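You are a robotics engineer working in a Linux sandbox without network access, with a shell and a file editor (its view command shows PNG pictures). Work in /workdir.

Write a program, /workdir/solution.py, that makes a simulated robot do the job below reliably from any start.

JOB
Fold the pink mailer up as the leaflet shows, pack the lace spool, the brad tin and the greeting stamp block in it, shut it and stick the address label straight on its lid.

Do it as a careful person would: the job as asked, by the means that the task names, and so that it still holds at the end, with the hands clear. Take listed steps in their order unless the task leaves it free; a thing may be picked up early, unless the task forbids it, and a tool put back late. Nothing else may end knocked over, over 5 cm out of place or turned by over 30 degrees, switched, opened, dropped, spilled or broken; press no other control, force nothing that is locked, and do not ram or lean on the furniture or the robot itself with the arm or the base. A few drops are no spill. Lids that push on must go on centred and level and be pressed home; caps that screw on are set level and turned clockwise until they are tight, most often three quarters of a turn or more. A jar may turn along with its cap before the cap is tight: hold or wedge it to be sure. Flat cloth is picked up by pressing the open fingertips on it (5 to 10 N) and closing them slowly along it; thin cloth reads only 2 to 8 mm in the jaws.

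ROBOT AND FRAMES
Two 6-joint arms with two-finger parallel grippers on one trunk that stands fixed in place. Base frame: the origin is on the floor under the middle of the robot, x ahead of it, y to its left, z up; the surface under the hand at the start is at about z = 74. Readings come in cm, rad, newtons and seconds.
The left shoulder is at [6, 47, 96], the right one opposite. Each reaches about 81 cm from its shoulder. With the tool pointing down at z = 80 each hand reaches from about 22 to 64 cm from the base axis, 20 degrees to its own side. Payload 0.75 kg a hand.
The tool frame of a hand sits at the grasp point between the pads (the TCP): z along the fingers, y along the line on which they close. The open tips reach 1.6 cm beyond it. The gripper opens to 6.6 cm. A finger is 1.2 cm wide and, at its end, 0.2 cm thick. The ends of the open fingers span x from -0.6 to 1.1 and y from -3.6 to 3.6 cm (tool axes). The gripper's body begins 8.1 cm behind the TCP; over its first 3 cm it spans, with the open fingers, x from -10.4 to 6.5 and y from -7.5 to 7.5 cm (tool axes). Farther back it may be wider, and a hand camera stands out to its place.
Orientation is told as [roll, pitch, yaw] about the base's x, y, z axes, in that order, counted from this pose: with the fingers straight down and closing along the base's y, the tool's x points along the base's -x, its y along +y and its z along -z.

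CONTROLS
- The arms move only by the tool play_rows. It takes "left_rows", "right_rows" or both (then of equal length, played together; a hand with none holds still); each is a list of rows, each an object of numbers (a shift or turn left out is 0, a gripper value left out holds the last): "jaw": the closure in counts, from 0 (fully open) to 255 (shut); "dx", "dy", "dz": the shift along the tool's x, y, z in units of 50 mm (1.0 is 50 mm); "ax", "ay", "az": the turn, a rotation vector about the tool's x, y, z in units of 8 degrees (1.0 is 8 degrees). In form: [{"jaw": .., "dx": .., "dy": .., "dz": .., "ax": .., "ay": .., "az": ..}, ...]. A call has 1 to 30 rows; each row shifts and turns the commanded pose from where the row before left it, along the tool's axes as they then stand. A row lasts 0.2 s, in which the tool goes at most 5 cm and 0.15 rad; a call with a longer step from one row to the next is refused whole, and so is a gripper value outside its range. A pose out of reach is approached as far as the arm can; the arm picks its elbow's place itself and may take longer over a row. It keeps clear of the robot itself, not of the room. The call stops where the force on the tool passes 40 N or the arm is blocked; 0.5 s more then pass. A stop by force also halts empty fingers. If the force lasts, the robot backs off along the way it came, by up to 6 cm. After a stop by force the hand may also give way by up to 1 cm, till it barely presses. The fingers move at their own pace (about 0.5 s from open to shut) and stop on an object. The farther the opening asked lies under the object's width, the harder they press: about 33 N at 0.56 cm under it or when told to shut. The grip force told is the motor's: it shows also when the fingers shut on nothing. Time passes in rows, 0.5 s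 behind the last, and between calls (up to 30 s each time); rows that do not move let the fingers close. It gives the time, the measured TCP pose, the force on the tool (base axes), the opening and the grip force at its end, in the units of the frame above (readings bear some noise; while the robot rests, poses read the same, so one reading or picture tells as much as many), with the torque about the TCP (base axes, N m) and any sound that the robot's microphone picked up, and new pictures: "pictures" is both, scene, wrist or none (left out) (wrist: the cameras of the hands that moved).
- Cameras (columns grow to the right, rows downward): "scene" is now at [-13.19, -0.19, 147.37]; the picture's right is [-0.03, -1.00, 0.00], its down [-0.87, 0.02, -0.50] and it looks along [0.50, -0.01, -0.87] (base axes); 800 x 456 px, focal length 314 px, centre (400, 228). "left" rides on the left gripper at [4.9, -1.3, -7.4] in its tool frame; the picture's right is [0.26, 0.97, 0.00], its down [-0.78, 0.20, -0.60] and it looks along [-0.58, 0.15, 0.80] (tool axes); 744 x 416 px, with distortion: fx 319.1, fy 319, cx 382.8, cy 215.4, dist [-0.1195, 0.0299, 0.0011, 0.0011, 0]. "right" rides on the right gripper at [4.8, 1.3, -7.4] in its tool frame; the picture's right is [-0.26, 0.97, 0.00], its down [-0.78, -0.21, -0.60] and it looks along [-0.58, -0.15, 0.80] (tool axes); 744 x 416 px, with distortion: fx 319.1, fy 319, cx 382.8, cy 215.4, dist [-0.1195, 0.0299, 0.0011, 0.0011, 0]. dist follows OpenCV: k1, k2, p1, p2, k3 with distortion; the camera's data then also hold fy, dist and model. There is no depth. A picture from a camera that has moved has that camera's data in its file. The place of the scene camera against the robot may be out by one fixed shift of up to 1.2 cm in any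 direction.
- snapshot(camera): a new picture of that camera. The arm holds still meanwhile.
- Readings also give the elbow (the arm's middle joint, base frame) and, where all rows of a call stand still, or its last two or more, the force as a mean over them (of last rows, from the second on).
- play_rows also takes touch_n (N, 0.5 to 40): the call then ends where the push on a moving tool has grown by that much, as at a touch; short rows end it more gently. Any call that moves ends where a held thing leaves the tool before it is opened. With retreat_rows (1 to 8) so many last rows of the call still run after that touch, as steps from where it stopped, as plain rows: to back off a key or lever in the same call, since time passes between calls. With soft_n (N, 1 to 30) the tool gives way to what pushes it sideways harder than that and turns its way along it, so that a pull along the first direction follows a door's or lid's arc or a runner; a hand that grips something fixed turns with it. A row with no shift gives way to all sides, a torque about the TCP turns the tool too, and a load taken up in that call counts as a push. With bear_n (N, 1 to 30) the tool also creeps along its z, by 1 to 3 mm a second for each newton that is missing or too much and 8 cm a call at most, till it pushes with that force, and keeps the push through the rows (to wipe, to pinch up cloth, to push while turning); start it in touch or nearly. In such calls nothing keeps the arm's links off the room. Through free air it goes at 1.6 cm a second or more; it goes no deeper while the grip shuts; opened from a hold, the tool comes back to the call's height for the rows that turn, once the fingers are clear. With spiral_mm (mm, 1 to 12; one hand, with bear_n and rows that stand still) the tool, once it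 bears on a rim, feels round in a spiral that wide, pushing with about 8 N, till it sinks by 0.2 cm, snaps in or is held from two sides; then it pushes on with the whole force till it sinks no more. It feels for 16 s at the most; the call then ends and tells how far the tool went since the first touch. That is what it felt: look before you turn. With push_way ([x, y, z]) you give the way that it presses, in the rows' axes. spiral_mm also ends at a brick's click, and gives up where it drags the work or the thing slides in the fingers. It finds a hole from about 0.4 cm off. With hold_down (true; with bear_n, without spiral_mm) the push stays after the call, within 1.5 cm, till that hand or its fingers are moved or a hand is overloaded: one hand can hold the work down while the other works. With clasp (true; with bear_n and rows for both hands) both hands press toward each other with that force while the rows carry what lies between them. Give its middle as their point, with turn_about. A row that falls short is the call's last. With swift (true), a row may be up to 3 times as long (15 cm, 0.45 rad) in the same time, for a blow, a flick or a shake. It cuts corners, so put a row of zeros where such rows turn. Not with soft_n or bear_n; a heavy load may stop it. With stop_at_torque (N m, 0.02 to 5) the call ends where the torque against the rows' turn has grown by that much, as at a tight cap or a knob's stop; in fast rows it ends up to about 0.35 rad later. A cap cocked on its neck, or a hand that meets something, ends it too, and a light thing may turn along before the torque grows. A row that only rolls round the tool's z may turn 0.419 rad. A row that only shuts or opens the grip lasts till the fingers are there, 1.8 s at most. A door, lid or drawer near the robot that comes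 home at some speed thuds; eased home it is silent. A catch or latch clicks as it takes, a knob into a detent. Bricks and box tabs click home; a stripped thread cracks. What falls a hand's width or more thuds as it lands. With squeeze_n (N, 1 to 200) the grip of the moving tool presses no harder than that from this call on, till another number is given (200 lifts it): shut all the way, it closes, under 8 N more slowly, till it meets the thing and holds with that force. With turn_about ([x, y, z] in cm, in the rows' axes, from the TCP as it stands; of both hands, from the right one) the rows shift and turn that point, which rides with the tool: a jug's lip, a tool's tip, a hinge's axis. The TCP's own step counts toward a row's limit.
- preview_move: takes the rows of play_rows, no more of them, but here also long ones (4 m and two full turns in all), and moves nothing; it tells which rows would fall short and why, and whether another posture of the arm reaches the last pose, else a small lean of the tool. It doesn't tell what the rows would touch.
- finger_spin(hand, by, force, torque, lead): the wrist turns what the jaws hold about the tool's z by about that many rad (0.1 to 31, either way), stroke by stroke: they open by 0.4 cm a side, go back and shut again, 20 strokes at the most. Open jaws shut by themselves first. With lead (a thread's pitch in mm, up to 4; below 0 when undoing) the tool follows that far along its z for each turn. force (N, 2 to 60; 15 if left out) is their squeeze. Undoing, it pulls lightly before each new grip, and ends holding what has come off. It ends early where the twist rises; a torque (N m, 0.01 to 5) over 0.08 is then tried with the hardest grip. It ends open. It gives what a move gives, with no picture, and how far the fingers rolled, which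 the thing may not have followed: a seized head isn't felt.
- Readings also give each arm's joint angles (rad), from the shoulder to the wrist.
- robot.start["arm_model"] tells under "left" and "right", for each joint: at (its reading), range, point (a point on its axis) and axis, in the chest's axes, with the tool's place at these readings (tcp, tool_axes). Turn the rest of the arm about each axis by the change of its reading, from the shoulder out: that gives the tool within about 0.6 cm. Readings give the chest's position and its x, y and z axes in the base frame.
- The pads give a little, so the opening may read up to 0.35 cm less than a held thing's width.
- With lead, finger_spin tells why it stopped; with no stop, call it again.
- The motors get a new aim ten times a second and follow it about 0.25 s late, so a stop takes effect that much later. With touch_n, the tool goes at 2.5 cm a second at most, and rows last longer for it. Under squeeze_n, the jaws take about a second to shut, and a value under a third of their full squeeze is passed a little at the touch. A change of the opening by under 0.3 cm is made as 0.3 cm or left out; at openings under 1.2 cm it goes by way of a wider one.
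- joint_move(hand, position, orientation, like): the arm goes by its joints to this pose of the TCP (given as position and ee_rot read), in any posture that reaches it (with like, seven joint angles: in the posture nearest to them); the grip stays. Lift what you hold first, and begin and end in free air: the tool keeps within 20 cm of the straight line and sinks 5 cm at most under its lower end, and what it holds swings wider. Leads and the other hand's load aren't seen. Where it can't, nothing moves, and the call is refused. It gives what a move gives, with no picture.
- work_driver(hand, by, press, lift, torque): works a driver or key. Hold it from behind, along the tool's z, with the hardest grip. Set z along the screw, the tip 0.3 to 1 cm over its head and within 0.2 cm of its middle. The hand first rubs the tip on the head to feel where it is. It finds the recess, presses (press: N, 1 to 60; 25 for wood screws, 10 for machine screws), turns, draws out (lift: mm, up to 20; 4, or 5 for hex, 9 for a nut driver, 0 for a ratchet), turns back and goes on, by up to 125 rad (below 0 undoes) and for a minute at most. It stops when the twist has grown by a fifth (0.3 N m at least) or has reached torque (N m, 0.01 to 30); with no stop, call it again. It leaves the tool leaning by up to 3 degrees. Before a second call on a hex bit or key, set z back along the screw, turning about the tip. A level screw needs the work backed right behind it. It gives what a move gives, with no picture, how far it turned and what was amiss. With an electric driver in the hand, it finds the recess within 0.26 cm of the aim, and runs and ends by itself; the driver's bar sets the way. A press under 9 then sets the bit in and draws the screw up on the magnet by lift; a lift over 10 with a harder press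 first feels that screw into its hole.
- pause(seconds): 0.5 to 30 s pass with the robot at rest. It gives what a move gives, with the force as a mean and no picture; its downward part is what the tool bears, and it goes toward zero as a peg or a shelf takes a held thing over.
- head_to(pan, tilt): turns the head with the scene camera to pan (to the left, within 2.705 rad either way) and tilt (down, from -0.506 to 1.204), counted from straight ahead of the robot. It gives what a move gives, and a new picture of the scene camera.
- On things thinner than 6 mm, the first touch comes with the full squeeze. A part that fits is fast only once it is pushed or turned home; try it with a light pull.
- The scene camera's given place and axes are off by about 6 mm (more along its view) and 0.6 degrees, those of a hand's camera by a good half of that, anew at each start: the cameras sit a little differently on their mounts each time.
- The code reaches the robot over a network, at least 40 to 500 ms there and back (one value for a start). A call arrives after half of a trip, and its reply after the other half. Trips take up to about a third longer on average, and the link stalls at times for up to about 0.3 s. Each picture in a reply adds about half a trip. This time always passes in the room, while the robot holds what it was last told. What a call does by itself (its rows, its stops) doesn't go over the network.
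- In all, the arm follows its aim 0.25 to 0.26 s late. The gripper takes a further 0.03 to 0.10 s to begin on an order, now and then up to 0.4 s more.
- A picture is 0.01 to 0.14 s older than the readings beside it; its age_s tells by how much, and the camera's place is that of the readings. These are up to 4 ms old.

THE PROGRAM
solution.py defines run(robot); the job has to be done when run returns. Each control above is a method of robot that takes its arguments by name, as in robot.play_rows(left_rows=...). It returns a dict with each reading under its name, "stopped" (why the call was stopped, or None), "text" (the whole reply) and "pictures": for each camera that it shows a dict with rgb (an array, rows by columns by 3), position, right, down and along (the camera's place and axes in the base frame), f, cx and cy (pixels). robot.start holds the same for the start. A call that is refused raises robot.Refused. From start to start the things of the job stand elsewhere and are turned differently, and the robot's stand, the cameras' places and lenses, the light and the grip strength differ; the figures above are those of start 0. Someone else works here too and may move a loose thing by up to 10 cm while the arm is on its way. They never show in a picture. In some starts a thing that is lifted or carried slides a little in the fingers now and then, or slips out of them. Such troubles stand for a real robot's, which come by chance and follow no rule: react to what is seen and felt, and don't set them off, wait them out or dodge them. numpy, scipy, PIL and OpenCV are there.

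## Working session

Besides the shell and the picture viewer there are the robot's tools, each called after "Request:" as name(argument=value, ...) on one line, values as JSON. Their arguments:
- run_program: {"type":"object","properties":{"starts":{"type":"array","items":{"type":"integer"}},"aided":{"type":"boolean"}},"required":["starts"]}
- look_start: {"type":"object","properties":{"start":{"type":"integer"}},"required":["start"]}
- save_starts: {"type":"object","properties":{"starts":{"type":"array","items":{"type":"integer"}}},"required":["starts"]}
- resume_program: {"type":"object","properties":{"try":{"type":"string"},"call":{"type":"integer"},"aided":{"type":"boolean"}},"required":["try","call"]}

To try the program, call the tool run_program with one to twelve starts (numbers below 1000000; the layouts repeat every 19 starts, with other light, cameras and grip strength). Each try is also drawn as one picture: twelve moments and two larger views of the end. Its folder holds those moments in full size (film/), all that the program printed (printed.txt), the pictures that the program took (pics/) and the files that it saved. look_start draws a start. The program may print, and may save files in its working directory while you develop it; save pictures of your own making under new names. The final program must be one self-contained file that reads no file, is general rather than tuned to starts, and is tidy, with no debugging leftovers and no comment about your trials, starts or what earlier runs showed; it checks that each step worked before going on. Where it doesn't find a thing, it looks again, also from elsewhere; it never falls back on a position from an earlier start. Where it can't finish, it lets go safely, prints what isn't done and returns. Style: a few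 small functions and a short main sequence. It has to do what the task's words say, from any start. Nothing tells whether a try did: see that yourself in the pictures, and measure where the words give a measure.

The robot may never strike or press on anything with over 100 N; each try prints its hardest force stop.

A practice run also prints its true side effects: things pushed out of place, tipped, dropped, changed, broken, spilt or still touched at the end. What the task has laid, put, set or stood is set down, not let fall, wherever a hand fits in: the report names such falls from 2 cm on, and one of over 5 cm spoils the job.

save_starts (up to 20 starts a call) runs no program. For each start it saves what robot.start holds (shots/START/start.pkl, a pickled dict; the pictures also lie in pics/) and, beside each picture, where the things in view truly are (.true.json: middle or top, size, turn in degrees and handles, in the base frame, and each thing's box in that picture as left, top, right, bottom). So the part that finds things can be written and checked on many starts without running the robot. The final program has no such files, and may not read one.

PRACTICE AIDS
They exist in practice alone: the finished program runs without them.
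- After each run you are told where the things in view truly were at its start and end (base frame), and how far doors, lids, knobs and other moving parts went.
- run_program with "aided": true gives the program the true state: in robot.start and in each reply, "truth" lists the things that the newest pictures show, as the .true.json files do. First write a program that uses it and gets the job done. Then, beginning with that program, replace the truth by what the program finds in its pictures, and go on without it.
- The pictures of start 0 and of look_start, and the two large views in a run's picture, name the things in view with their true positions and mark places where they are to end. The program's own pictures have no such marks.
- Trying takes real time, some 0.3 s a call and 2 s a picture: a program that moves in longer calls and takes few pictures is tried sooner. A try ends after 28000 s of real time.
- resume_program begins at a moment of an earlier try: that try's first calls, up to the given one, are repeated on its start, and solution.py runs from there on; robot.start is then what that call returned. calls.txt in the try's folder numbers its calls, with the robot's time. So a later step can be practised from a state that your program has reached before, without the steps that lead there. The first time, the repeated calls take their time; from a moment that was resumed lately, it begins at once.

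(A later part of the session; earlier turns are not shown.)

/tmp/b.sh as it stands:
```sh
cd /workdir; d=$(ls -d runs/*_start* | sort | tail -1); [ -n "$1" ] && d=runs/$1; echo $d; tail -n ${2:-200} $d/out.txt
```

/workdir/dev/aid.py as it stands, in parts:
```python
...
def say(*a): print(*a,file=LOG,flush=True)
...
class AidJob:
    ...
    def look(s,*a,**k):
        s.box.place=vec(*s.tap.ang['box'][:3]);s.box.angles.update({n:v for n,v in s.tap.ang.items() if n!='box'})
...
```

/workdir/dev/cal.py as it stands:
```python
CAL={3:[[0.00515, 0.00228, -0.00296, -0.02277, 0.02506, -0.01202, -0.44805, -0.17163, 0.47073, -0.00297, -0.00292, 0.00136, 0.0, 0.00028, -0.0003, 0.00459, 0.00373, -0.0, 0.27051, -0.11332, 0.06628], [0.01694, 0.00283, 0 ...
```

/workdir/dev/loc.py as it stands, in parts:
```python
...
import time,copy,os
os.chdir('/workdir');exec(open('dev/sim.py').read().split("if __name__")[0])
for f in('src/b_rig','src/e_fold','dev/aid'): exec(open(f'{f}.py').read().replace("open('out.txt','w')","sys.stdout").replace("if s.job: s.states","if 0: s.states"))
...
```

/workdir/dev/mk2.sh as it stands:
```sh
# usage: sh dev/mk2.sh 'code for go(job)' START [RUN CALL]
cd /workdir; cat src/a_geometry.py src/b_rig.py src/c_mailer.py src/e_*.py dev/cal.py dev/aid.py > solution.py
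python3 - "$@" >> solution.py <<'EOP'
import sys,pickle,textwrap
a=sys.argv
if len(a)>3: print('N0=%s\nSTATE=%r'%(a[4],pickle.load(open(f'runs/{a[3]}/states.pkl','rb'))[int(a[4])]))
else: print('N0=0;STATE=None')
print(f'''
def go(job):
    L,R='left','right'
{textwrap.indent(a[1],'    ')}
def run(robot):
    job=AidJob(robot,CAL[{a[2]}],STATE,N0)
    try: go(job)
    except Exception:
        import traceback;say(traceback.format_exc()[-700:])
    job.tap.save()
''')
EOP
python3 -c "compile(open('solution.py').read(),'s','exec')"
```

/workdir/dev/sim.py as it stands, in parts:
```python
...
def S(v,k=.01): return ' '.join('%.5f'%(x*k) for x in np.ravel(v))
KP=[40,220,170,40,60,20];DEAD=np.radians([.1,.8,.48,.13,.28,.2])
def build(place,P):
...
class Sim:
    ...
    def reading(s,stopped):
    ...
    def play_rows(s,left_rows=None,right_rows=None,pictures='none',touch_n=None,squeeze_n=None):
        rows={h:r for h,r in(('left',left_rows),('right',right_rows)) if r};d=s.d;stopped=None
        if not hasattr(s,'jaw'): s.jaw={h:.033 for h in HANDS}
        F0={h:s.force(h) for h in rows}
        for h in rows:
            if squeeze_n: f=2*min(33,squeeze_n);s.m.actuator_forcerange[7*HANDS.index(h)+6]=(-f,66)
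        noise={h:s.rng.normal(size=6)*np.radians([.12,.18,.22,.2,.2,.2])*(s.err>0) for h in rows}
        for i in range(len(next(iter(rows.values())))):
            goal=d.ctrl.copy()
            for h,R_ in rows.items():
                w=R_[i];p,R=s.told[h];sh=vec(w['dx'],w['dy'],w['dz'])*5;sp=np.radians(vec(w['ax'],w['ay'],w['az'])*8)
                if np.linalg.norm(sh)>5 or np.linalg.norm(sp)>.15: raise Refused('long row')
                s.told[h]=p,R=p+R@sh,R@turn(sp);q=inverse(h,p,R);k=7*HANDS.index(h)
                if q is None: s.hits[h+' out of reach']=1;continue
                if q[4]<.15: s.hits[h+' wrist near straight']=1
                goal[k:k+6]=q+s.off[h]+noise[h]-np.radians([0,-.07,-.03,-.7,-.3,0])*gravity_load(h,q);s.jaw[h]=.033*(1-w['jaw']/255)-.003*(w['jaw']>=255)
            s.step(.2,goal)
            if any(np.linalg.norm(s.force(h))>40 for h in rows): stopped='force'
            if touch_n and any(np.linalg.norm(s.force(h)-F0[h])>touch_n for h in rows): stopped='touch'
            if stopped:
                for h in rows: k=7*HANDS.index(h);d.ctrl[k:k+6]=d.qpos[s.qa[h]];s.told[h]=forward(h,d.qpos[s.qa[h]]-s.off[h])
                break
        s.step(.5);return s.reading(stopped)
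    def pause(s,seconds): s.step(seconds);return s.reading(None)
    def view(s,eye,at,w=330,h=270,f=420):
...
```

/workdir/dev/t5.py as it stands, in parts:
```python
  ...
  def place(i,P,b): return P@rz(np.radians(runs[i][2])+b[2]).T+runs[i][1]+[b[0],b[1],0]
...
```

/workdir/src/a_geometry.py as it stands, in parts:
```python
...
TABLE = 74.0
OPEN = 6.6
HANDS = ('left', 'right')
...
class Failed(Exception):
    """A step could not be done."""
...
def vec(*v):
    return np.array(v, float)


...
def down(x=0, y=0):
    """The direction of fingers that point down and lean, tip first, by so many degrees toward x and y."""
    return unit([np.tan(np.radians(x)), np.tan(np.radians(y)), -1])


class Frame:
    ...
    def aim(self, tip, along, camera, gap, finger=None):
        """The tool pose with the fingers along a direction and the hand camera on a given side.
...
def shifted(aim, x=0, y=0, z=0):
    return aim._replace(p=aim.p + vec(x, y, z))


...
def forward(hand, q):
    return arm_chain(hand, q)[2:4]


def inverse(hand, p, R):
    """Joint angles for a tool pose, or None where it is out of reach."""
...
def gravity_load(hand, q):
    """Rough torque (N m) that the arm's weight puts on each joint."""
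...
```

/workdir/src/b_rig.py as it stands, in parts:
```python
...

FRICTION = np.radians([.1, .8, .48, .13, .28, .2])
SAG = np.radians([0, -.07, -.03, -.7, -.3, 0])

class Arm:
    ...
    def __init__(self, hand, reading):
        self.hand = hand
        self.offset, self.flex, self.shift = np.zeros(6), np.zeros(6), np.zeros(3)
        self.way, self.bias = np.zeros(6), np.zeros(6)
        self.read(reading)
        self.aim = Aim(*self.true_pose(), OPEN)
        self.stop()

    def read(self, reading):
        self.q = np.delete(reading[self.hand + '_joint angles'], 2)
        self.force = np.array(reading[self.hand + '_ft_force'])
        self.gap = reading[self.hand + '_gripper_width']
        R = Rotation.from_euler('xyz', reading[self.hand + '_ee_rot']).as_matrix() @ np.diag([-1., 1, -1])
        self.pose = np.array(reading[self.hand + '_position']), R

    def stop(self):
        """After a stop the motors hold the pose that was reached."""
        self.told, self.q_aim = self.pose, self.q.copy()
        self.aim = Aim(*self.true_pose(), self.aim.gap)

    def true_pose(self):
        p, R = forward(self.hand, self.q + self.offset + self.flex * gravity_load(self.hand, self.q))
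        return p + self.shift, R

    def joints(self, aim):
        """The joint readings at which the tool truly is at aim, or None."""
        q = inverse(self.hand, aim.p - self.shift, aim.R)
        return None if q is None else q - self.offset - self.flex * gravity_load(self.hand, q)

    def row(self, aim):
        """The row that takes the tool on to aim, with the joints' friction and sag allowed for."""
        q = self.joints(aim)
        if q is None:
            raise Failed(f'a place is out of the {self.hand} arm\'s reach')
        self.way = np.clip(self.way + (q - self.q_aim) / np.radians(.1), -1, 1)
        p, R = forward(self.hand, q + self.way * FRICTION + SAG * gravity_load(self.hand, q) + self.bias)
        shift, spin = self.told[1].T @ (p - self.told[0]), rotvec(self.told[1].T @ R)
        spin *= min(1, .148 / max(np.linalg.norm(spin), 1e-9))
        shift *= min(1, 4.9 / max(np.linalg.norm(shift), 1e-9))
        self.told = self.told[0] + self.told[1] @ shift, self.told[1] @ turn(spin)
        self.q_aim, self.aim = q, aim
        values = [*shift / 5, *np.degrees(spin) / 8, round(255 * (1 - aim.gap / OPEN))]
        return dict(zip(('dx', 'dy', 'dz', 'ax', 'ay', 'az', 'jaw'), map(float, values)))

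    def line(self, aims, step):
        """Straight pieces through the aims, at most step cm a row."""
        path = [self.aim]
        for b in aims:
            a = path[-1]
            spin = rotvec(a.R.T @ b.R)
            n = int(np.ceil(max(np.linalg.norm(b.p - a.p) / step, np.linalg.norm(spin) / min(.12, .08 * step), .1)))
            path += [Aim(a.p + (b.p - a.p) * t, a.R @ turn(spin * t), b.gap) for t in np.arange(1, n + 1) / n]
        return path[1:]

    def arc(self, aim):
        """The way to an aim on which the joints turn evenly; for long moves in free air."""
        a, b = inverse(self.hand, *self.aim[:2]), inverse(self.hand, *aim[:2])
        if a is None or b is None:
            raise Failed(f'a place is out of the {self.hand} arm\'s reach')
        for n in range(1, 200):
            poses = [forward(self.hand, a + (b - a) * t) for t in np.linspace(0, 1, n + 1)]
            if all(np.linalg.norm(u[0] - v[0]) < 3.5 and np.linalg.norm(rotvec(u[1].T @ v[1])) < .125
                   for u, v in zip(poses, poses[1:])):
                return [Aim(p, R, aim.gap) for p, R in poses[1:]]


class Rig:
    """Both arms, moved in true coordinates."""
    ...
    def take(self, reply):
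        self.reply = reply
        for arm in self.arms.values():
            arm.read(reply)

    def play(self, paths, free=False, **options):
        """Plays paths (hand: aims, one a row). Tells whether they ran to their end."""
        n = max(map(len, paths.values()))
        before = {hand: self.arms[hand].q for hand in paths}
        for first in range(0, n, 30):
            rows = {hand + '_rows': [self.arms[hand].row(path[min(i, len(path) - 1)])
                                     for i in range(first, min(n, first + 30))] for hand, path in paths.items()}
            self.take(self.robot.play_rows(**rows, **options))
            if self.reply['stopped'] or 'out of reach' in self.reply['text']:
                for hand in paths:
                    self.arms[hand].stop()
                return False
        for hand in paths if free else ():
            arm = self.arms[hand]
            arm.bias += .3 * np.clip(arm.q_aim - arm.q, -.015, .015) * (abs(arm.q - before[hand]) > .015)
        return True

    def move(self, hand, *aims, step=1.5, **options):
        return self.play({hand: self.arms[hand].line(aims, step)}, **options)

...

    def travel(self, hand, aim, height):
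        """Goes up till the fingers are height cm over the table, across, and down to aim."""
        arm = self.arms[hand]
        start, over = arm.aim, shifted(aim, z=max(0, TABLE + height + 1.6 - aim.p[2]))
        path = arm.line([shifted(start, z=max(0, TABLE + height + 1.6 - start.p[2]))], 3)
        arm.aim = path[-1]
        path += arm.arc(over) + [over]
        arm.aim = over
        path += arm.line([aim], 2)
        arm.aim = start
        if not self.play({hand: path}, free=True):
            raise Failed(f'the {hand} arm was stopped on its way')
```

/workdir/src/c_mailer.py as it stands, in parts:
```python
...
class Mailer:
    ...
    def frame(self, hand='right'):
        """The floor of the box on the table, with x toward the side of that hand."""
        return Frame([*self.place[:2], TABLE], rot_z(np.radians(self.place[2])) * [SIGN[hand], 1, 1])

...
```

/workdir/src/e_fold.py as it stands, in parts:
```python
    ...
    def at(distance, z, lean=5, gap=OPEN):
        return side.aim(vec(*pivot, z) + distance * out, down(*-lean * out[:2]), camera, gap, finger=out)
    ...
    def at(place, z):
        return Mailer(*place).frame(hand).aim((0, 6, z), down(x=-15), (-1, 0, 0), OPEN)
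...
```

Request:
run_program(starts=[3,7,12], aided=true)

```text
start 3: the program ran to its end; ended at 63 s after 31 calls; force stops 0; side effects: none; picture: runs/021_start3/film.png
truly, at the start (base frame, cm): pink mailer middle [31.2, -2.5, 74.1], turned -92.0 degrees; lace spool middle [29.0, 38.9, 75.3], turned 93.0 degrees; pink mailer inside top [31.6, -2.5, 74.3], turned -92.0 degrees; brad tin middle [29.5, 29.5, 75.3], turned -87.0 degrees; greeting stamp block middle [34.2, 34.5, 75.3], turned -87.0 degrees; address label middle [41.0, 34.8, 82.0], turned -87.0 degrees; pink mailer front wall middle [22.4, -2.2, 74.1], turned to 0.0 degrees (shut 90.0, open 0.0); pink mailer left outer wall middle [31.6, 10.0, 74.1], turned to -0.0 degrees (shut 90.0, open 0.0); pink mailer left front ear middle [22.9, 9.3, 74.1], turned to -0.0 degrees (shut 90.0, open 0.0); pink mailer left wall top middle [31.7, 13.5, 74.1], turned to 0.0 degrees (shut 90.0, open 0.0); pink mailer back wall middle [40.0, -2.7, 74.1], turned to -0.0 degrees (shut 90.0, open 0.0); pink mailer left back ear middle [40.2, 8.8, 74.1], turned to 0.0 degrees (shut 90.0, open 0.0); pink mailer left inner wall middle [31.8, 16.9, 74.1], turned to 0.0 degrees (shut 90.0, open 0.0); pink mailer right front ear middle [22.2, -13.7, 74.1], turned to -0.0 degrees (shut 90.0, open 0.0); pink mailer right outer wall middle [30.9, -15.0, 74.1], turned to -0.0 degrees (shut 90.0, open 0.0); pink mailer right back ear middle [39.6, -14.2, 74.1], turned to 0.0 degrees (shut 90.0, open 0.0)
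truly, at the end (base frame, cm): pink mailer middle [31.2, -2.5, 74.1], turned -92.0 degrees; lace spool middle [29.0, 38.9, 75.3], turned 93.0 degrees; pink mailer inside top [31.6, -2.5, 74.3], turned -92.0 degrees; brad tin middle [29.5, 29.5, 75.3], turned -87.0 degrees; greeting stamp block middle [34.2, 34.5, 75.3], turned -87.0 degrees; address label middle [41.0, 34.8, 82.0], turned -87.0 degrees; pink mailer left back ear middle [40.2, 8.8, 74.1], turned to 0.0 degrees (shut 90.0, open 0.0); pink mailer left lid wing middle [49.0, 7.6, 74.1], turned to 0.0 degrees (shut 90.0, open 0.0); pink mailer left wall top middle [31.7, 13.5, 74.1], turned to 0.0 degrees (shut 90.0, open 0.0); pink mailer left inner wall middle [31.8, 16.9, 74.1], turned to 0.0 degrees (shut 90.0, open 0.0); pink mailer left outer wall middle [31.6, 10.0, 74.1], turned to -0.0 degrees (shut 90.0, open 0.0); pink mailer back wall middle [40.0, -2.7, 74.1], turned to -0.0 degrees (shut 90.0, open 0.0); pink mailer lid middle [48.7, -2.9, 74.1], turned to -0.0 degrees (shut 90.0, open 0.0); pink mailer left front ear middle [22.9, 9.3, 74.1], turned to -0.0 degrees (shut 90.0, open 0.0); label feeder middle [45.1, 35.0, 78.2], turned -87.0 degrees; brown project board middle [39.0, 34.7, 74.2], turned -87.0 degrees
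truly, parts that move: pink mailer front wall turns from 90 (shut) to 0 (open) degrees: 0 at the start, 0 to 0 on the way, 0 at the end; pink mailer left outer wall turns from 90 (shut) to 0 (open) degrees: -0 at the start, -0 to -0 on the way, -0 at the end; pink mailer left front ear turns from 90 (shut) to 0 (open) degrees: -0 at the start, -0 to -0 on the way, -0 at the end; pink mailer left wall top turns from 90 (shut) to 0 (open) degrees: 0 at the start, 0 to 0 on the way, 0 at the end; pink mailer back wall turns from 90 (shut) to 0 (open) degrees: -0 at the start, -0 to -0 on the way, -0 at the end; pink mailer left back ear turns from 90 (shut) to 0 (open) degrees: 0 at the start, 0 to 0 on the way, 0 at the end; pink mailer left inner wall turns from 90 (shut) to 0 (open) degrees: 0 at the start, 0 to 0 on the way, 0 at the end; pink mailer right front ear turns from 90 (shut) to 0 (open) degrees: -0 at the start, -0 to -0 on the way, -0 at the end

start 7: the program ran to its end; ended at 69 s after 31 calls; force stops 0; side effects: none; picture: runs/021_start7/film.png
truly, at the start (base frame, cm): pink mailer middle [27.9, -1.7, 74.1], turned -64.0 degrees; lace spool middle [29.5, 39.1, 75.3], turned 83.0 degrees; pink mailer inside top [28.2, -1.5, 74.3], turned -64.0 degrees; brad tin middle [28.4, 29.8, 75.3], turned -97.0 degrees; greeting stamp block middle [33.9, 33.8, 75.3], turned -97.0 degrees; address label middle [40.7, 33.0, 82.0], turned -97.0 degrees; pink mailer back wall middle [35.8, 2.2, 74.1], turned to -0.0 degrees (shut 90.0, open 0.0); pink mailer lid middle [43.5, 6.1, 74.1], turned to -0.0 degrees (shut 90.0, open 0.0); pink mailer right back ear middle [40.7, -8.1, 74.1], turned to 0.0 degrees (shut 90.0, open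 0.0); pink mailer left back ear middle [30.5, 12.5, 74.1], turned to 0.0 degrees (shut 90.0, open 0.0); pink mailer right outer wall middle [33.4, -12.9, 74.1], turned to -0.0 degrees (shut 90.0, open 0.0); pink mailer right lid wing middle [48.2, -3.4, 74.1], turned to 0.0 degrees (shut 90.0, open 0.0); label feeder middle [44.7, 32.6, 78.2], turned -97.0 degrees; pink mailer left lid wing middle [38.8, 15.5, 74.1], turned to 0.0 degrees (shut 90.0, open 0.0); pink mailer left outer wall middle [22.3, 9.5, 74.1], turned to -0.0 degrees (shut 90.0, open 0.0); pink mailer front wall middle [20.0, -5.6, 74.1], turned to 0.0 degrees (shut 90.0, open 0.0)
truly, at the end (base frame, cm): pink mailer middle [27.9, -1.7, 74.1], turned -64.0 degrees; lace spool middle [29.5, 39.1, 75.3], turned 83.0 degrees; pink mailer inside top [28.2, -1.5, 74.3], turned -64.0 degrees; brad tin middle [28.4, 29.8, 75.3], turned -97.0 degrees; greeting stamp block middle [33.9, 33.8, 75.3], turned -97.0 degrees; address label middle [40.7, 33.0, 82.0], turned -97.0 degrees; pink mailer left lid wing middle [38.8, 15.5, 74.1], turned to 0.0 degrees (shut 90.0, open 0.0); pink mailer lid middle [43.5, 6.1, 74.1], turned to -0.0 degrees (shut 90.0, open 0.0); pink mailer tuck flap middle [50.9, 9.7, 74.1], turned to -0.0 degrees (shut 90.0, open 0.0); pink mailer left back ear middle [30.5, 12.5, 74.1], turned to 0.0 degrees (shut 90.0, open 0.0); pink mailer back wall middle [35.8, 2.2, 74.1], turned to -0.0 degrees (shut 90.0, open 0.0); label feeder middle [44.7, 32.6, 78.2], turned -97.0 degrees; pink mailer right lid wing middle [48.2, -3.4, 74.1], turned to 0.0 degrees (shut 90.0, open 0.0); brown project board middle [38.7, 33.3, 74.2], turned -97.0 degrees; pink mailer left outer wall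 middle [22.3, 9.5, 74.1], turned to -0.0 degrees (shut 90.0, open 0.0); pink mailer right inner wall middle [36.5, -19.1, 74.1], turned to 0.0 degrees (shut 90.0, open 0.0)
truly, parts that move: pink mailer back wall turns from 90 (shut) to 0 (open) degrees: -0 at the start, -0 to -0 on the way, -0 at the end; pink mailer lid turns from 90 (shut) to 0 (open) degrees: -0 at the start, -0 to -0 on the way, -0 at the end; pink mailer right back ear turns from 90 (shut) to 0 (open) degrees: 0 at the start, 0 to 0 on the way, 0 at the end; pink mailer left back ear turns from 90 (shut) to 0 (open) degrees: 0 at the start, 0 to 0 on the way, 0 at the end; pink mailer right outer wall turns from 90 (shut) to 0 (open) degrees: -0 at the start, -0 to -0 on the way, -0 at the end; pink mailer right lid wing turns from 90 (shut) to 0 (open) degrees: 0 at the start, 0 to 0 on the way, 0 at the end; pink mailer left lid wing turns from 90 (shut) to 0 (open) degrees: 0 at the start, 0 to 0 on the way, 0 at the end; pink mailer left outer wall turns from 90 (shut) to 0 (open) degrees: -0 at the start, -0 to -0 on the way, -0 at the end

start 12: the program ran to its end; ended at 62 s after 31 calls; force stops 0; side effects: none; picture: runs/021_start12/film.png
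truly, at the start (base frame, cm): pink mailer middle [25.0, -5.9, 74.1], turned -91.0 degrees; lace spool middle [35.8, 34.5, 75.3], turned 83.0 degrees; pink mailer inside top [25.4, -5.9, 74.3], turned -91.0 degrees; brad tin middle [34.6, 25.1, 75.3], turned -97.0 degrees; greeting stamp block middle [40.2, 29.2, 75.3], turned -97.0 degrees; address label middle [47.0, 28.3, 82.0], turned -97.0 degrees; pink mailer left outer wall middle [25.2, 6.6, 74.1], turned to -0.0 degrees (shut 90.0, open 0.0); pink mailer left back ear middle [33.8, 5.5, 74.1], turned to 0.0 degrees (shut 90.0, open 0.0); pink mailer left wall top middle [25.2, 10.1, 74.1], turned to 0.0 degrees (shut 90.0, open 0.0); pink mailer back wall middle [33.8, -6.0, 74.1], turned to -0.0 degrees (shut 90.0, open 0.0); pink mailer left inner wall middle [25.3, 13.5, 74.1], turned to 0.0 degrees (shut 90.0, open 0.0); brick chimney middle [45.5, 41.5, 75.7], turned -82.0 degrees; pink mailer left lid wing middle [42.6, 4.4, 74.1], turned to 0.0 degrees (shut 90.0, open 0.0); pink mailer front wall middle [16.2, -5.8, 74.1], turned to -0.0 degrees (shut 90.0, open 0.0); little street lamp middle [52.0, 43.0, 77.8], turned 90.0 degrees; label feeder middle [51.0, 27.8, 78.2], turned -97.0 degrees
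truly, at the end (base frame, cm): pink mailer middle [25.0, -5.9, 74.1], turned -91.0 degrees; lace spool middle [35.8, 34.5, 75.3], turned 83.0 degrees; pink mailer inside top [25.4, -5.9, 74.3], turned -91.0 degrees; brad tin middle [34.6, 25.1, 75.3], turned -97.0 degrees; greeting stamp block middle [40.2, 29.2, 75.3], turned -97.0 degrees; address label middle [47.0, 28.3, 82.0], turned -97.0 degrees; pink mailer left lid wing middle [42.6, 4.4, 74.1], turned to 0.0 degrees (shut 90.0, open 0.0); pink mailer left back ear middle [33.8, 5.5, 74.1], turned to 0.0 degrees (shut 90.0, open 0.0); brown project board middle [44.9, 28.6, 74.2], turned -97.0 degrees; label feeder middle [51.0, 27.8, 78.2], turned -97.0 degrees; pink mailer left inner wall middle [25.3, 13.5, 74.1], turned to 0.0 degrees (shut 90.0, open 0.0); pink mailer left wall top middle [25.2, 10.1, 74.1], turned to 0.0 degrees (shut 90.0, open 0.0); pink mailer left outer wall middle [25.2, 6.6, 74.1], turned to -0.0 degrees (shut 90.0, open 0.0); pink mailer lid middle [42.4, -6.1, 74.1], turned to -0.0 degrees (shut 90.0, open 0.0); pink mailer back wall middle [33.8, -6.0, 74.1], turned to -0.0 degrees (shut 90.0, open 0.0); pink mailer tuck flap middle [50.7, -6.3, 74.1], turned to -0.0 degrees (shut 90.0, open 0.0)
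truly, parts that move: pink mailer left outer wall turns from 90 (shut) to 0 (open) degrees: -0 at the start, -0 to -0 on the way, -0 at the end; pink mailer left back ear turns from 90 (shut) to 0 (open) degrees: 0 at the start, 0 to 0 on the way, 0 at the end; pink mailer left wall top turns from 90 (shut) to 0 (open) degrees: 0 at the start, 0 to 0 on the way, 0 at the end; pink mailer back wall turns from 90 (shut) to 0 (open) degrees: -0 at the start, -0 to -0 on the way, -0 at the end; pink mailer left inner wall turns from 90 (shut) to 0 (open) degrees: 0 at the start, 0 to 0 on the way, 0 at the end; pink mailer left lid wing turns from 90 (shut) to 0 (open) degrees: 0 at the start, 0 to 0 on the way, 0 at the end; pink mailer front wall turns from 90 (shut) to 0 (open) degrees: -0 at the start, -0 to -0 on the way, -0 at the end; pink mailer lid turns from 90 (shut) to 0 (open) degrees: -0 at the start, -0 to -0 on the way, -0 at the end
```

```bash
cd /workdir; ls runs | tail -3; grep -h -E "sync|reach|Error" runs/021*/out.txt | cut -c1-200
```

```text
021_start12
021_start3
021_start7
sync left [-0.12  0.05 -0.81] 1.6
sync right [-0.02 -0.15 -0.76] 5.5
    raise Failed(f'a place is out of the {self.hand} arm\'s reach')
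<run_path>.Failed: a place is out of the left arm's reach
sync left [-0.03 -0.01 -0.55] 1.6
sync right [-0.09 -0.05 -0.46] 6.0
    raise Failed(f'a place is out of the {self.hand} arm\'s reach')
<run_path>.Failed: a place is out of the left arm's reach
sync left [-0.07  0.07 -0.46] 1.9
sync right [-0.04 -0.04 -0.64] 6.6
    raise Failed(f'a place is out of the {self.hand} arm\'s reach')
<run_path>.Failed: a place is out of the left arm's reach
```

```bash
cd /workdir; cat > /tmp/c.py <<'E'
exec(open('src/a_geometry.py').read());exec(open('src/b_rig.py').read())
import pickle,sys
np.set_printoptions(precision=2,suppress=True,linewidth=170)
for run in sys.argv[1:]:
    S=pickle.load(open(f'runs/{run}/states.pkl','rb'));L=pickle.load(open(f'runs/{run}/log.pkl','rb'))
    for h in HANDS:
        E=[];W=[];G=[]
        for l in L[3:]:
            if h not in l['hands']: continue
            a=pickle.loads(S[l['n']])['arms'][h];qt=inverse(h,*a['told'])
            E.append(np.degrees(qt-a['q']));W.append(a['way']);G.append(gravity_load(h,a['q']))
        if len(E)<10: continue
        E,W,G=map(np.array,(E,W,G));print(run,h,len(E))
        for j in range(6):
            A=np.c_[W[:,j],np.ones(len(E))];x=np.linalg.lstsq(A,E[:,j],rcond=None)[0]
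            print('  ',j,'fric,const',x,'rms',(E[:,j]-A@x).std().round(2),'model',np.degrees([FRICTION[j],SAG[j]*G[:,j].mean()]),'G',G[:,j].mean().round(1))
E
python3 /tmp/c.py 021_start3 021_start7 021_start12; head -12 runs/021_start7/out.txt
```

```text
021_start3 left 25
   0 fric,const [ 0.16 -0.  ] rms 0.1 model [0.1 0. ] G 0.0
   1 fric,const [ 0.93 -1.3 ] rms 0.28 model [ 0.8  -0.54] G 7.8
   2 fric,const [ 0.47 -0.16] rms 0.65 model [ 0.48 -0.1 ] G 3.2
   3 fric,const [0.12 0.03] rms 0.32 model [0.13 0.1 ] G -0.1
   4 fric,const [ 0.29 -0.14] rms 0.34 model [ 0.28 -0.03] G 0.1
   5 fric,const [0.17 0.01] rms 0.43 model [ 0.2 -0. ] G -0.0
021_start7 left 25
   0 fric,const [0.14 0.01] rms 0.15 model [0.1 0. ] G 0.0
   1 fric,const [ 0.89 -1.28] rms 0.33 model [ 0.8  -0.54] G 7.8
   2 fric,const [ 0.42 -0.05] rms 0.73 model [ 0.48 -0.1 ] G 3.2
   3 fric,const [0.08 0.12] rms 0.34 model [0.13 0.1 ] G -0.1
   4 fric,const [ 0.22 -0.27] rms 0.36 model [ 0.28 -0.03] G 0.1
   5 fric,const [ 0.11 -0.05] rms 0.48 model [0.2 0. ] G 0.0
021_start12 left 25
   0 fric,const [0.14 0.02] rms 0.07 model [0.1 0. ] G 0.0
   1 fric,const [ 0.9  -1.37] rms 0.25 model [ 0.8  -0.55] G 7.8
   2 fric,const [ 0.49 -0.06] rms 0.66 model [ 0.48 -0.1 ] G 3.2
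   3 fric,const [ 0.19 -0.  ] rms 0.33 model [0.13 0.1 ] G -0.1
   4 fric,const [ 0.18 -0.21] rms 0.38 model [ 0.28 -0.03] G 0.1
   5 fric,const [0.18 0.05] rms 0.45 model [0.2 0. ] G 0.0
1 _run_code.go l [36.3 23.9 25.6] e[0 0 0.3] F[0 0 -4] w6.6 |  box[27.9 -1.7 -64 0] 
sync left [-0.07  0.07 -0.46] 1.9
2 _run_code.go l [12 15.6 19.4] e[0.1 -0.3 -0.6] F[3 -1 0] w6.6 |  
3 _run_code.go r [1.4 7.7 20.8] e[0 0 0.5] F[5 -8 -3] w6.6 |  
sync right [-0.04 -0.04 -0.64] 6.6
4 _run_code.go r [24.1 -1.6 19.7] e[0.1 0 -0.3] F[0 5 1] w6.6 |  
5 go.travel l [1.1 20.8 5.2] e[0.2 -0.1 -0.8] F[-1 0 1] w6.6 |  
6 _run_code.go l [1.1 20.7 3.4] e[0.2 -0.1 -0.6] F[-1 1 2] w6.6 |  
7 _run_code.go l [3.3 19.7 3.5] e[0.3 0 -0.8] F[-7 3 -2] w6.6 |  
8 _run_code.go l [4.4 19.2 3.8] e[0.3 -0.2 -0.7] F[-7 3 -2] w6.6 |  
9 _run_code.go l [4.2 19.8 4.4] e[0.3 0 -0.6] F[4 -2 0] w6.6 |  
10 go.travel l [-0.7 17.5 11.4] e[0.1 0 -0.7] F[6 -3 0] w6.6 |  
```

```bash
cd /workdir; cat > /tmp/c.py <<'E'
exec(open('src/a_geometry.py').read());exec(open('src/b_rig.py').read())
import pickle,sys
np.set_printoptions(precision=2,suppress=True,linewidth=170)
for run in sys.argv[1:]:
    S=pickle.load(open(f'runs/{run}/states.pkl','rb'));L=pickle.load(open(f'runs/{run}/log.pkl','rb'))
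    h='left'
    for l in L[4:]:
        a=pickle.loads(S[l['n']])['arms'][h];qt=inverse(h,*a['told']);p,R=forward(h,a['q'])
        print(l['n'],np.degrees(qt-a['q']-a['way']*FRICTION),a['way'].round(0),np.degrees(a['q']).round(0),gravity_load(h,a['q'])[1:5].round(1),(p-a['pose'][0]).round(2))
E
python3 /tmp/c.py 021_start12
```

```text
5 [ 0.07 -1.17 -0.29 -0.1  -0.19  0.09] [ 1.  1.  1.  1. -1. -1.] [40. 45. 70. 13. 57. 35.] [ 8.4  3.4 -0.1  0.1] [0.01 0.03 0.02]
6 [-0.05 -1.42 -0.23 -0.17 -0.25  0.18] [ 1.  1.  1.  1. -1. -1.] [40. 47. 71. 14. 54. 34.] [ 8.5  3.4 -0.1  0.1] [-0.09 -0.02 -0.09]
7 [ 0.15 -1.42 -0.3  -0.09 -0.21  0.26] [ 1. -1.  1.  1. -1. -1.] [40. 42. 79. 14. 51. 34.] [ 8.1  3.2 -0.1  0.1] [-0.03  0.01  0.05]
8 [ 0.04 -1.63  0.05 -0.19 -0.39  0.44] [-1. -1.  1.  1. -1. -1.] [40. 40. 83. 14. 49. 33.] [ 7.9  3.2 -0.1  0.1] [-0.04  0.02 -0.05]
9 [ 0.07 -1.38 -0.54 -0.3   0.12  0.44] [-1.  0. -1. -0.  1. -1.] [39. 40. 82. 14. 50. 33.] [ 7.9  3.2 -0.1  0.1] [-0.04 -0.01 -0.01]
10 [ 0.15 -1.34 -0.13 -0.15 -0.34  0.17] [ 1.  1. -1.  1.  1. -1.] [  43.   39.   70.   15.   60. -141.] [ 8.2  3.6 -0.1  0.1] [0.08 0.06 0.02]
11 [ 0.04 -1.03 -0.67 -0.22  0.24  0.47] [ 1.  1.  1.  1. -1. -1.] [  43.   43.   74.   16.   52. -144.] [ 8.3  3.4 -0.1  0.1] [-0.04 -0.    0.  ]
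12 [ 0.04 -1.09 -0.43 -0.03  0.14  0.37] [ 1.  1.  1.  1. -1. -1.] [  43.   45.   74.   16.   50. -144.] [ 8.4  3.4 -0.1  0.1] [ 0.03 -0.01  0.03]
13 [-0.   -1.23 -0.38  0.11 -0.16 -0.02] [-1.  1. -1.  1.  1. -1.] [  43.   47.   72.   16.   51. -145.] [ 8.5  3.4 -0.1  0.1] [ 0.01  0.02 -0.02]
14 [-0.07 -1.36 -0.38  0.08  0.26 -0.1 ] [ 1. -1.  1.  0. -1.  1.] [  44.   46.   74.   16.   49. -144.] [ 8.4  3.3 -0.1  0.1] [ 0.02  0.03 -0.  ]
15 [-0.07 -1.49 -0.23 -0.09  0.05 -0.03] [-1. -1.  1.  1. -1. -1.] [  43.   42.   80.   17.   48. -146.] [ 8.1  3.3 -0.1  0.1] [-0.08  0.02 -0.03]
16 [-0.16 -1.22 -0.1   0.3  -0.01 -0.08] [-1. -1.  1.  1. -1.  1.] [35. 28. 90. 21. 52. 37.] [ 7.2  3.4 -0.2  0.1] [-0.02 -0.04  0.07]
17 [ 0.01 -1.25 -0.3  -0.24  0.16  0.42] [-1.  1.  1.  1. -1. -1.] [ 32.  31.  99.  28.  41. 105.] [ 7.   3.  -0.2  0.1] [ 0.01  0.05 -0.02]
18 [ 0.01 -1.01 -0.32  0.27  0.25 -0.29] [-1.  1.  1.  1. -1. -1.] [ 32.  33.  99.  29.  39. 104.] [ 7.1  2.9 -0.2  0.1] [ 0.05 -0.02  0.02]
19 [ 0.1  -1.08 -0.43 -0.2   0.27  0.2 ] [-0. -1.  1.  1. -1. -1.] [ 32.  32. 101.  30.  38. 103.] [ 7.   2.8 -0.2  0.1] [-0.02  0.02  0.01]
20 [-0.05 -1.27 -0.17  0.11  0.   -0.24] [-1.  1. -1. -1.  1.  1.] [ 32.  38.  91.  27.  42. 106.] [ 7.6  3.  -0.2  0.1] [-0.   -0.04  0.03]
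21 [-0.08 -1.35  0.09  0.13 -0.66 -0.02] [-1.  1. -1. -1.  1. -1.] [ 29.  41.  84.  26.  47. 105.] [ 7.9  3.2 -0.2  0.1] [-0.05 -0.02  0.03]
22 [ 0.01 -1.49  0.13  0.04 -0.33  0.15] [ 1.  1.  1.  1. -1. -1.] [45. 36. 86. 12. 49. 40.] [ 7.6  3.2 -0.1  0.1] [ 0.01  0.04 -0.03]
23 [ 0.01 -1.38  0.21 -0.01 -0.47  0.21] [ 1.  1.  1.  1. -1. -1.] [45. 38. 87. 12. 47. 40.] [ 7.7  3.1 -0.1  0.1] [0.02 0.02 0.03]
24 [ 0.17 -1.45  0.18 -0.21 -0.57  0.36] [ 1.  1. -1. -1.  1.  1.] [47. 41. 82. 12. 48. 41.] [ 7.9  3.2 -0.1  0.1] [ 0.02  0.05 -0.  ]
25 [ 0.04 -1.34  0.05 -0.11 -0.53  0.22] [ 1.  1. -1. -1.  1.  1.] [48. 43. 79. 11. 50. 43.] [ 8.1  3.2 -0.1  0.1] [-0.03  0.    0.  ]
26 [-0.   -1.33  0.32 -0.04 -0.38  0.26] [-1.  1. -1. -0. -1. -1.] [48. 43. 79. 11. 49. 43.] [ 8.1  3.2 -0.1  0.1] [ 0.02 -0.    0.07]
27 [ 0.   -1.11 -0.35  0.04  0.39  0.  ] [-1. -1.  1.  1. -1. -1.] [  34.   25.   97.   30.   46. -163.] [ 6.8  3.3 -0.2  0.1] [ 0.   -0.03  0.04]
28 [ 0.11 -1.13 -0.15  0.3  -0.04 -0.09] [-1.  1.  1.  1. -1. -1.] [  34.   31.   99.   35.   39. -170.] [ 7.   3.  -0.2  0.1] [ 0.    0.05 -0.01]
29 [-0.08 -2.39  2.97  1.44 -1.4  -1.87] [-1. -1.  1.  1. -1. -1.] [  34.   34.   99.   37.   36. -172.] [ 7.1  2.9 -0.2  0. ] [0.04 0.   0.07]
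```

```bash
cd /workdir; python3 - <<'E'
s=open('src/b_rig.py').read()
s=s.replace("FRICTION = np.radians([.1, .8, .48, .13, .28, .2])","FRICTION = np.radians([.14, .9, .46, .13, .24, .16])")
s=s.replace("SAG = np.radians([0, -.07, -.03, -.7, -.3, 0])","SAG = np.radians([0, -.165, -.06, -.5, -.6, 0])\nFINGERS_DOWN = np.diag([-1., 1, -1])")
s=s.replace("""        self.q = np.delete(reading[self.hand + '_joint angles'], 2)
        self.force = np.array(reading[self.hand + '_ft_force'])
        self.gap = reading[self.hand + '_gripper_width']
        R = Rotation.from_euler('xyz', reading[self.hand + '_ee_rot']).as_matrix() @ np.diag([-1., 1, -1])
        self.pose = np.array(reading[self.hand + '_position']), R
""","""        R = Rotation.from_euler('xyz', reading[self.hand + '_ee_rot']).as_matrix() @ FINGERS_DOWN
        self.pose = np.array(reading[self.hand + '_position']), R
        self.q = inverse(self.hand, *self.pose)
        if self.q is None:
            self.q = np.delete(reading[self.hand + '_joint angles'], 2)
        self.force = np.array(reading[self.hand + '_ft_force'])
        self.gap = reading[self.hand + '_gripper_width']
""")
s=s.replace('''        """After a stop the motors hold the pose that was reached."""
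        self.told, self.q_aim = self.pose, self.q.copy()''','''        """After a stop the motors hold about the pose that was reached."""
        self.told, self.q_aim, self.exact = self.pose, self.q.copy(), False''')
a=s.index("    def travel(")
s=s[:a]+'''    def restate(self, hand):
        """Tells the motors their pose outright, since rows only count on from the last one."""
        arm = self.arms[hand]
        angles = Rotation.from_matrix(arm.told[1] @ FINGERS_DOWN).as_euler('xyz')
        self.take(self.robot.joint_move(hand=hand, position=arm.told[0].tolist(), orientation=angles.tolist(),
                                        like=np.insert(arm.q, 2, 0).tolist()))
        arm.exact = True

    def travel(self, hand, aim, height):
        """Goes up till the fingers are height cm over the table, across, and down to aim."""
        arm = self.arms[hand]
        up, over = (shifted(a, z=max(0, TABLE + height + 1.6 - a.p[2])) for a in (arm.aim, aim))
        if not arm.exact:
            self.move(hand, up, step=3)
            self.restate(hand)
        path = arm.line([up], 3) + arm.arc(up, over) + [over] + arm.line([aim], 2, start=over)
        if not self.play({hand: path}, free=True):
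            raise Failed(f'the {hand} arm was stopped on its way')
'''
s=s.replace("def line(self, aims, step):","def line(self, aims, step, start=None):").replace("path = [self.aim]","path = [start or self.aim]")
s=s.replace("def arc(self, aim):","def arc(self, start, aim):").replace("inverse(self.hand, *self.aim[:2])","inverse(self.hand, *start[:2])")
s=s.replace('''        n = max(map(len, paths.values()))
''','''        n = max(map(len, paths.values()))
        if any(self.arms[hand].joints(aim) is None for hand in paths for aim in paths[hand]):
            raise Failed('a place is out of reach')
''')
s=s.replace('''        if q is None:
            raise Failed(f'a place is out of the {self.hand} arm\\'s reach')
        self.way''','''        self.way''')
open('src/b_rig.py','w').write(s)
s=open('dev/sim.py').read()
s=s.replace("    def pause(s,","""    def joint_move(s,hand,position,orientation,like=None):
        s.told[hand]=vec(*position),Rotation.from_euler('xyz',orientation).as_matrix()@np.diag([-1.,1,-1]);return s.reading(None)
    def pause(s,""").replace("[0,-.07,-.03,-.7,-.3,0]","[0,-.165,-.06,-.5,-.6,0]").replace("[.1,.8,.48,.13,.28,.2]","[.14,.9,.46,.13,.24,.16]")
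open('dev/sim.py','w').write(s)
E
sh dev/mk2.sh "slide(job,R,vec(37,-4,-90));job.look()
if job.box.place[0]<35: return
pin(job,L,6,4.5);job.look();pry(job,R,(-2.5,-HALF_DEPTH),(0,-1),WALL);job.look();fold_flat(job,R,(3,-HALF_DEPTH),(0,-1),WALL);job.rig.wait(3);job.look()
job.park(R);let_go(job,L);job.look();pin(job,L);job.look()
pry(job,R,(EAR_X,8),(1,0),EAR);job.look();fold_flat(job,R,(EAR_X,8),(1,0),EAR);job.rig.wait(3)" 3
```

```text
(no output)
```

Request:
run_program(starts=[3], aided=true)

```text
start 3: the program ran to its end; ended at 13 s after 7 calls; force stops 0; side effects: none; picture: runs/022_start3/film.png
truly, at the start (base frame, cm): pink mailer middle [31.2, -2.5, 74.1], turned -92.0 degrees; lace spool middle [29.0, 38.9, 75.3], turned 93.0 degrees; pink mailer inside top [31.6, -2.5, 74.3], turned -92.0 degrees; brad tin middle [29.5, 29.5, 75.3], turned -87.0 degrees; greeting stamp block middle [34.2, 34.5, 75.3], turned -87.0 degrees; address label middle [41.0, 34.8, 82.0], turned -87.0 degrees; pink mailer front wall middle [22.4, -2.2, 74.1], turned to 0.0 degrees (shut 90.0, open 0.0); pink mailer left outer wall middle [31.6, 10.0, 74.1], turned to -0.0 degrees (shut 90.0, open 0.0); pink mailer left front ear middle [22.9, 9.3, 74.1], turned to -0.0 degrees (shut 90.0, open 0.0); pink mailer left wall top middle [31.7, 13.5, 74.1], turned to 0.0 degrees (shut 90.0, open 0.0); pink mailer back wall middle [40.0, -2.7, 74.1], turned to -0.0 degrees (shut 90.0, open 0.0); pink mailer left back ear middle [40.2, 8.8, 74.1], turned to 0.0 degrees (shut 90.0, open 0.0); pink mailer left inner wall middle [31.8, 16.9, 74.1], turned to 0.0 degrees (shut 90.0, open 0.0); pink mailer right front ear middle [22.2, -13.7, 74.1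], turned to -0.0 degrees (shut 90.0, open 0.0); pink mailer right outer wall middle [30.9, -15.0, 74.1], turned to -0.0 degrees (shut 90.0, open 0.0); pink mailer right back ear middle [39.6, -14.2, 74.1], turned to 0.0 degrees (shut 90.0, open 0.0)
truly, at the end (base frame, cm): pink mailer middle [34.7, -2.9, 74.1], turned -89.0 degrees; lace spool middle [29.0, 38.9, 75.3], turned 93.0 degrees; pink mailer inside top [35.1, -2.9, 74.3], turned -89.0 degrees; brad tin middle [29.5, 29.5, 75.3], turned -87.0 degrees; greeting stamp block middle [34.2, 34.5, 75.3], turned -87.0 degrees; address label middle [41.0, 34.8, 82.0], turned -87.0 degrees; pink mailer back wall middle [43.5, -2.8, 74.2], turned to 0.0 degrees (shut 90.0, open 0.0); pink mailer lid middle [52.2, -2.7, 74.2], turned to 0.0 degrees (shut 90.0, open 0.0); pink mailer right back ear middle [43.5, -14.3, 74.2], turned to 0.0 degrees (shut 90.0, open 0.0); pink mailer right lid wing middle [52.3, -13.3, 74.2], turned to 0.0 degrees (shut 90.0, open 0.0); pink mailer left back ear middle [43.2, 8.7, 74.2], turned to 0.0 degrees (shut 90.0, open 0.0); pink mailer right outer wall middle [34.9, -15.4, 74.2], turned to 0.0 degrees (shut 90.0, open 0.0); pink mailer left lid wing middle [52.1, 7.8, 74.2], turned to 0.0 degrees (shut 90.0, open 0.0); pink mailer left outer wall middle [34.6, 9.6, 74.2], turned to 0.0 degrees (shut 90.0, open 0.0); pink mailer right wall top middle [34.9, -18.9, 74.2], turned to 0.0 degrees (shut 90.0, open 0.0); pink mailer front wall middle [25.9, -3.1, 74.2], turned to 0.0 degrees (shut 90.0, open 0.0)
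truly, parts that move: pink mailer front wall turns from 90 (shut) to 0 (open) degrees: 0 at the start, 0 to 0 on the way, 0 at the end; pink mailer left outer wall turns from 90 (shut) to 0 (open) degrees: -0 at the start, -0 to -0 on the way, 0 at the end; pink mailer left front ear turns from 90 (shut) to 0 (open) degrees: -0 at the start, -0 to -0 on the way, -0 at the end; pink mailer left wall top turns from 90 (shut) to 0 (open) degrees: 0 at the start, 0 to 0 on the way, 0 at the end; pink mailer back wall turns from 90 (shut) to 0 (open) degrees: -0 at the start, -0 to -0 on the way, 0 at the end; pink mailer left back ear turns from 90 (shut) to 0 (open) degrees: 0 at the start, 0 to 0 on the way, 0 at the end; pink mailer left inner wall turns from 90 (shut) to 0 (open) degrees: 0 at the start, 0 to 0 on the way, 0 at the end; pink mailer right front ear turns from 90 (shut) to 0 (open) degrees: -0 at the start, -0 to -0 on the way, -0 at the end
```

```bash
sh /tmp/b.sh
```

```text
runs/022_start3
1 tr r [-4.5 -2.5 19.7] e[-0.1 0 0.4] F[-10 4 0] w6.6 |  box[31.2 -2.5 -92 0] 
2 travel.restate |  
3 tr r [0 6.1 2.3] e[0 0.1 -0.2] F[0 0 1] w6.6 |  
4 go.slide r [-0.2 6.1 0.2] e[-0.2 0.1 0.7] F[3 -1 11] w6.6 |  box[31.4 -2.2 -92 0] 
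5 go.slide r [-0.1 10.8 0.1] e[-1.1 -1 0.6] F[5 -7 9] w6.6 |  box[34.3 -2.1 -91 0] 
6 go.slide r [1.2 11.8 0.1] e[-0.8 -0.8 0.6] F[-7 3 1] w6.6 |  box[34.7 -2.9 -89 0] 
7 go.slide r [1 11.9 2.7] e[-0.1 0.1 0.2] F[-1 1 -3] w6.6 |  
```

```bash
cd /workdir; cat > /tmp/x.txt <<'E'
arm=job.rig.arms[R];k=1
def tip(): p,Q=arm.true_pose();return p+Q@vec(.25,0,1.6)
for tag,along,cam,gap,z,step,fin,opt in (
    ('slow',down(x=-15),(-1,0,0),OPEN,-.5,.3,None,{}),('fast',down(x=-15),(-1,0,0),OPEN,-.5,2.5,None,{}),
    ('deep',down(x=-15),(-1,0,0),OPEN,-1.2,1,None,{}),('light',down(x=-15),(-1,0,0),OPEN,-.1,1,None,{}),
    ('upright',down(),(-1,0,0),OPEN,-.5,1,None,{}),('shut',down(x=-15),(-1,0,0),0,-.5,1,None,{}),
    ('one',down(x=-20),(0,1,0),OPEN,-.5,1,(1,0,0),{}),('lean35',down(x=-35),(-1,0,0),OPEN,-.5,1,None,{})):
  for rep in (0,1):
    job.look();F=job.box.frame(R);at=lambda y,z:F.aim((3,y,z),along,cam,gap,fin)
    job.travel(R,at(2,2),low=rep==1);job.rig.move(R,at(2,z),step=.7);job.look();b0=job.box.place.copy();t0=tip()
    a=shifted(arm.aim,3*k,3*k);job.rig.move(R,a,step=step,**opt);job.look();b1=job.box.place.copy();t1=tip()
    say('##',tag,k,'finger',(t1-t0).round(1),'box',(b1-b0).round(1),'z',t1[2].round(2),'e',(arm.true_pose()[0]-a.p).round(1));k=-k
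    job.rig.move(R,shifted(a,z=2.5))
E
sh dev/mk2.sh "$(cat /tmp/x.txt)" 3
```

```text
(no output)
```

Request:
run_program(starts=[3], aided=true)

```text
start 3: the program ran to its end; ended at 113 s after 68 calls; force stops 0; side effects: none; picture: runs/023_start3/film.png
truly, at the start (base frame, cm): pink mailer middle [31.2, -2.5, 74.1], turned -92.0 degrees; lace spool middle [29.0, 38.9, 75.3], turned 93.0 degrees; pink mailer inside top [31.6, -2.5, 74.3], turned -92.0 degrees; brad tin middle [29.5, 29.5, 75.3], turned -87.0 degrees; greeting stamp block middle [34.2, 34.5, 75.3], turned -87.0 degrees; address label middle [41.0, 34.8, 82.0], turned -87.0 degrees; pink mailer front wall middle [22.4, -2.2, 74.1], turned to 0.0 degrees (shut 90.0, open 0.0); pink mailer left outer wall middle [31.6, 10.0, 74.1], turned to -0.0 degrees (shut 90.0, open 0.0); pink mailer left front ear middle [22.9, 9.3, 74.1], turned to -0.0 degrees (shut 90.0, open 0.0); pink mailer left wall top middle [31.7, 13.5, 74.1], turned to 0.0 degrees (shut 90.0, open 0.0); pink mailer back wall middle [40.0, -2.7, 74.1], turned to -0.0 degrees (shut 90.0, open 0.0); pink mailer left back ear middle [40.2, 8.8, 74.1], turned to 0.0 degrees (shut 90.0, open 0.0); pink mailer left inner wall middle [31.8, 16.9, 74.1], turned to 0.0 degrees (shut 90.0, open 0.0); pink mailer right front ear middle [22.2, -13.7, 74.1], turned to -0.0 degrees (shut 90.0, open 0.0); pink mailer right outer wall middle [30.9, -15.0, 74.1], turned to -0.0 degrees (shut 90.0, open 0.0); pink mailer right back ear middle [39.6, -14.2, 74.1], turned to 0.0 degrees (shut 90.0, open 0.0)
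truly, at the end (base frame, cm): pink mailer middle [33.6, 2.3, 74.2], turned -86.0 degrees; lace spool middle [29.1, 39.4, 75.3], turned 92.0 degrees; pink mailer inside top [34.0, 2.4, 74.3], turned -86.0 degrees; brad tin middle [29.4, 30.0, 75.3], turned -88.0 degrees; greeting stamp block middle [34.2, 34.9, 75.3], turned -88.0 degrees; address label middle [41.1, 35.1, 82.0], turned -88.0 degrees; pink mailer right outer wall middle [34.5, -10.1, 74.2], turned to 0.0 degrees (shut 90.0, open 0.0); pink mailer back wall middle [42.4, 3.0, 74.2], turned to -0.0 degrees (shut 90.0, open 0.0); pink mailer right back ear middle [43.0, -8.5, 74.2], turned to 0.0 degrees (shut 90.0, open 0.0); pink mailer front wall middle [24.8, 1.7, 74.2], turned to 0.0 degrees (shut 90.0, open 0.0); pink mailer right wall top middle [34.7, -13.6, 74.2], turned to -0.0 degrees (shut 90.0, open 0.0); pink mailer right front ear middle [25.8, -9.7, 74.2], turned to 0.1 degrees (shut 90.0, open 0.0); pink mailer right inner wall middle [34.9, -17.0, 74.2], turned to 0.0 degrees (shut 90.0, open 0.0); pink mailer lid middle [51.0, 3.5, 74.2], turned to 0.0 degrees (shut 90.0, open 0.0); pink mailer left outer wall middle [32.7, 14.8, 74.2], turned to 0.0 degrees (shut 90.0, open 0.0); pink mailer right lid wing middle [51.8, -7.0, 74.2], turned to 0.0 degrees (shut 90.0, open 0.0)
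truly, parts that move: pink mailer front wall turns from 90 (shut) to 0 (open) degrees: 0 at the start, 0 to 0 on the way, 0 at the end; pink mailer left outer wall turns from 90 (shut) to 0 (open) degrees: -0 at the start, -0 to -0 on the way, 0 at the end; pink mailer left front ear turns from 90 (shut) to 0 (open) degrees: -0 at the start, -0 to -0 on the way, 0 at the end; pink mailer left wall top turns from 90 (shut) to 0 (open) degrees: 0 at the start, 0 to 0 on the way, -0 at the end; pink mailer back wall turns from 90 (shut) to 0 (open) degrees: -0 at the start, -0 to -0 on the way, -0 at the end; pink mailer left back ear turns from 90 (shut) to 0 (open) degrees: 0 at the start, 0 to 0.1 on the way, 0.1 at the end; pink mailer left inner wall turns from 90 (shut) to 0 (open) degrees: 0 at the start, 0 to 0 on the way, 0 at the end; pink mailer right front ear turns from 90 (shut) to 0 (open) degrees: -0 at the start, -0 to 0.1 on the way, 0.1 at the end
```

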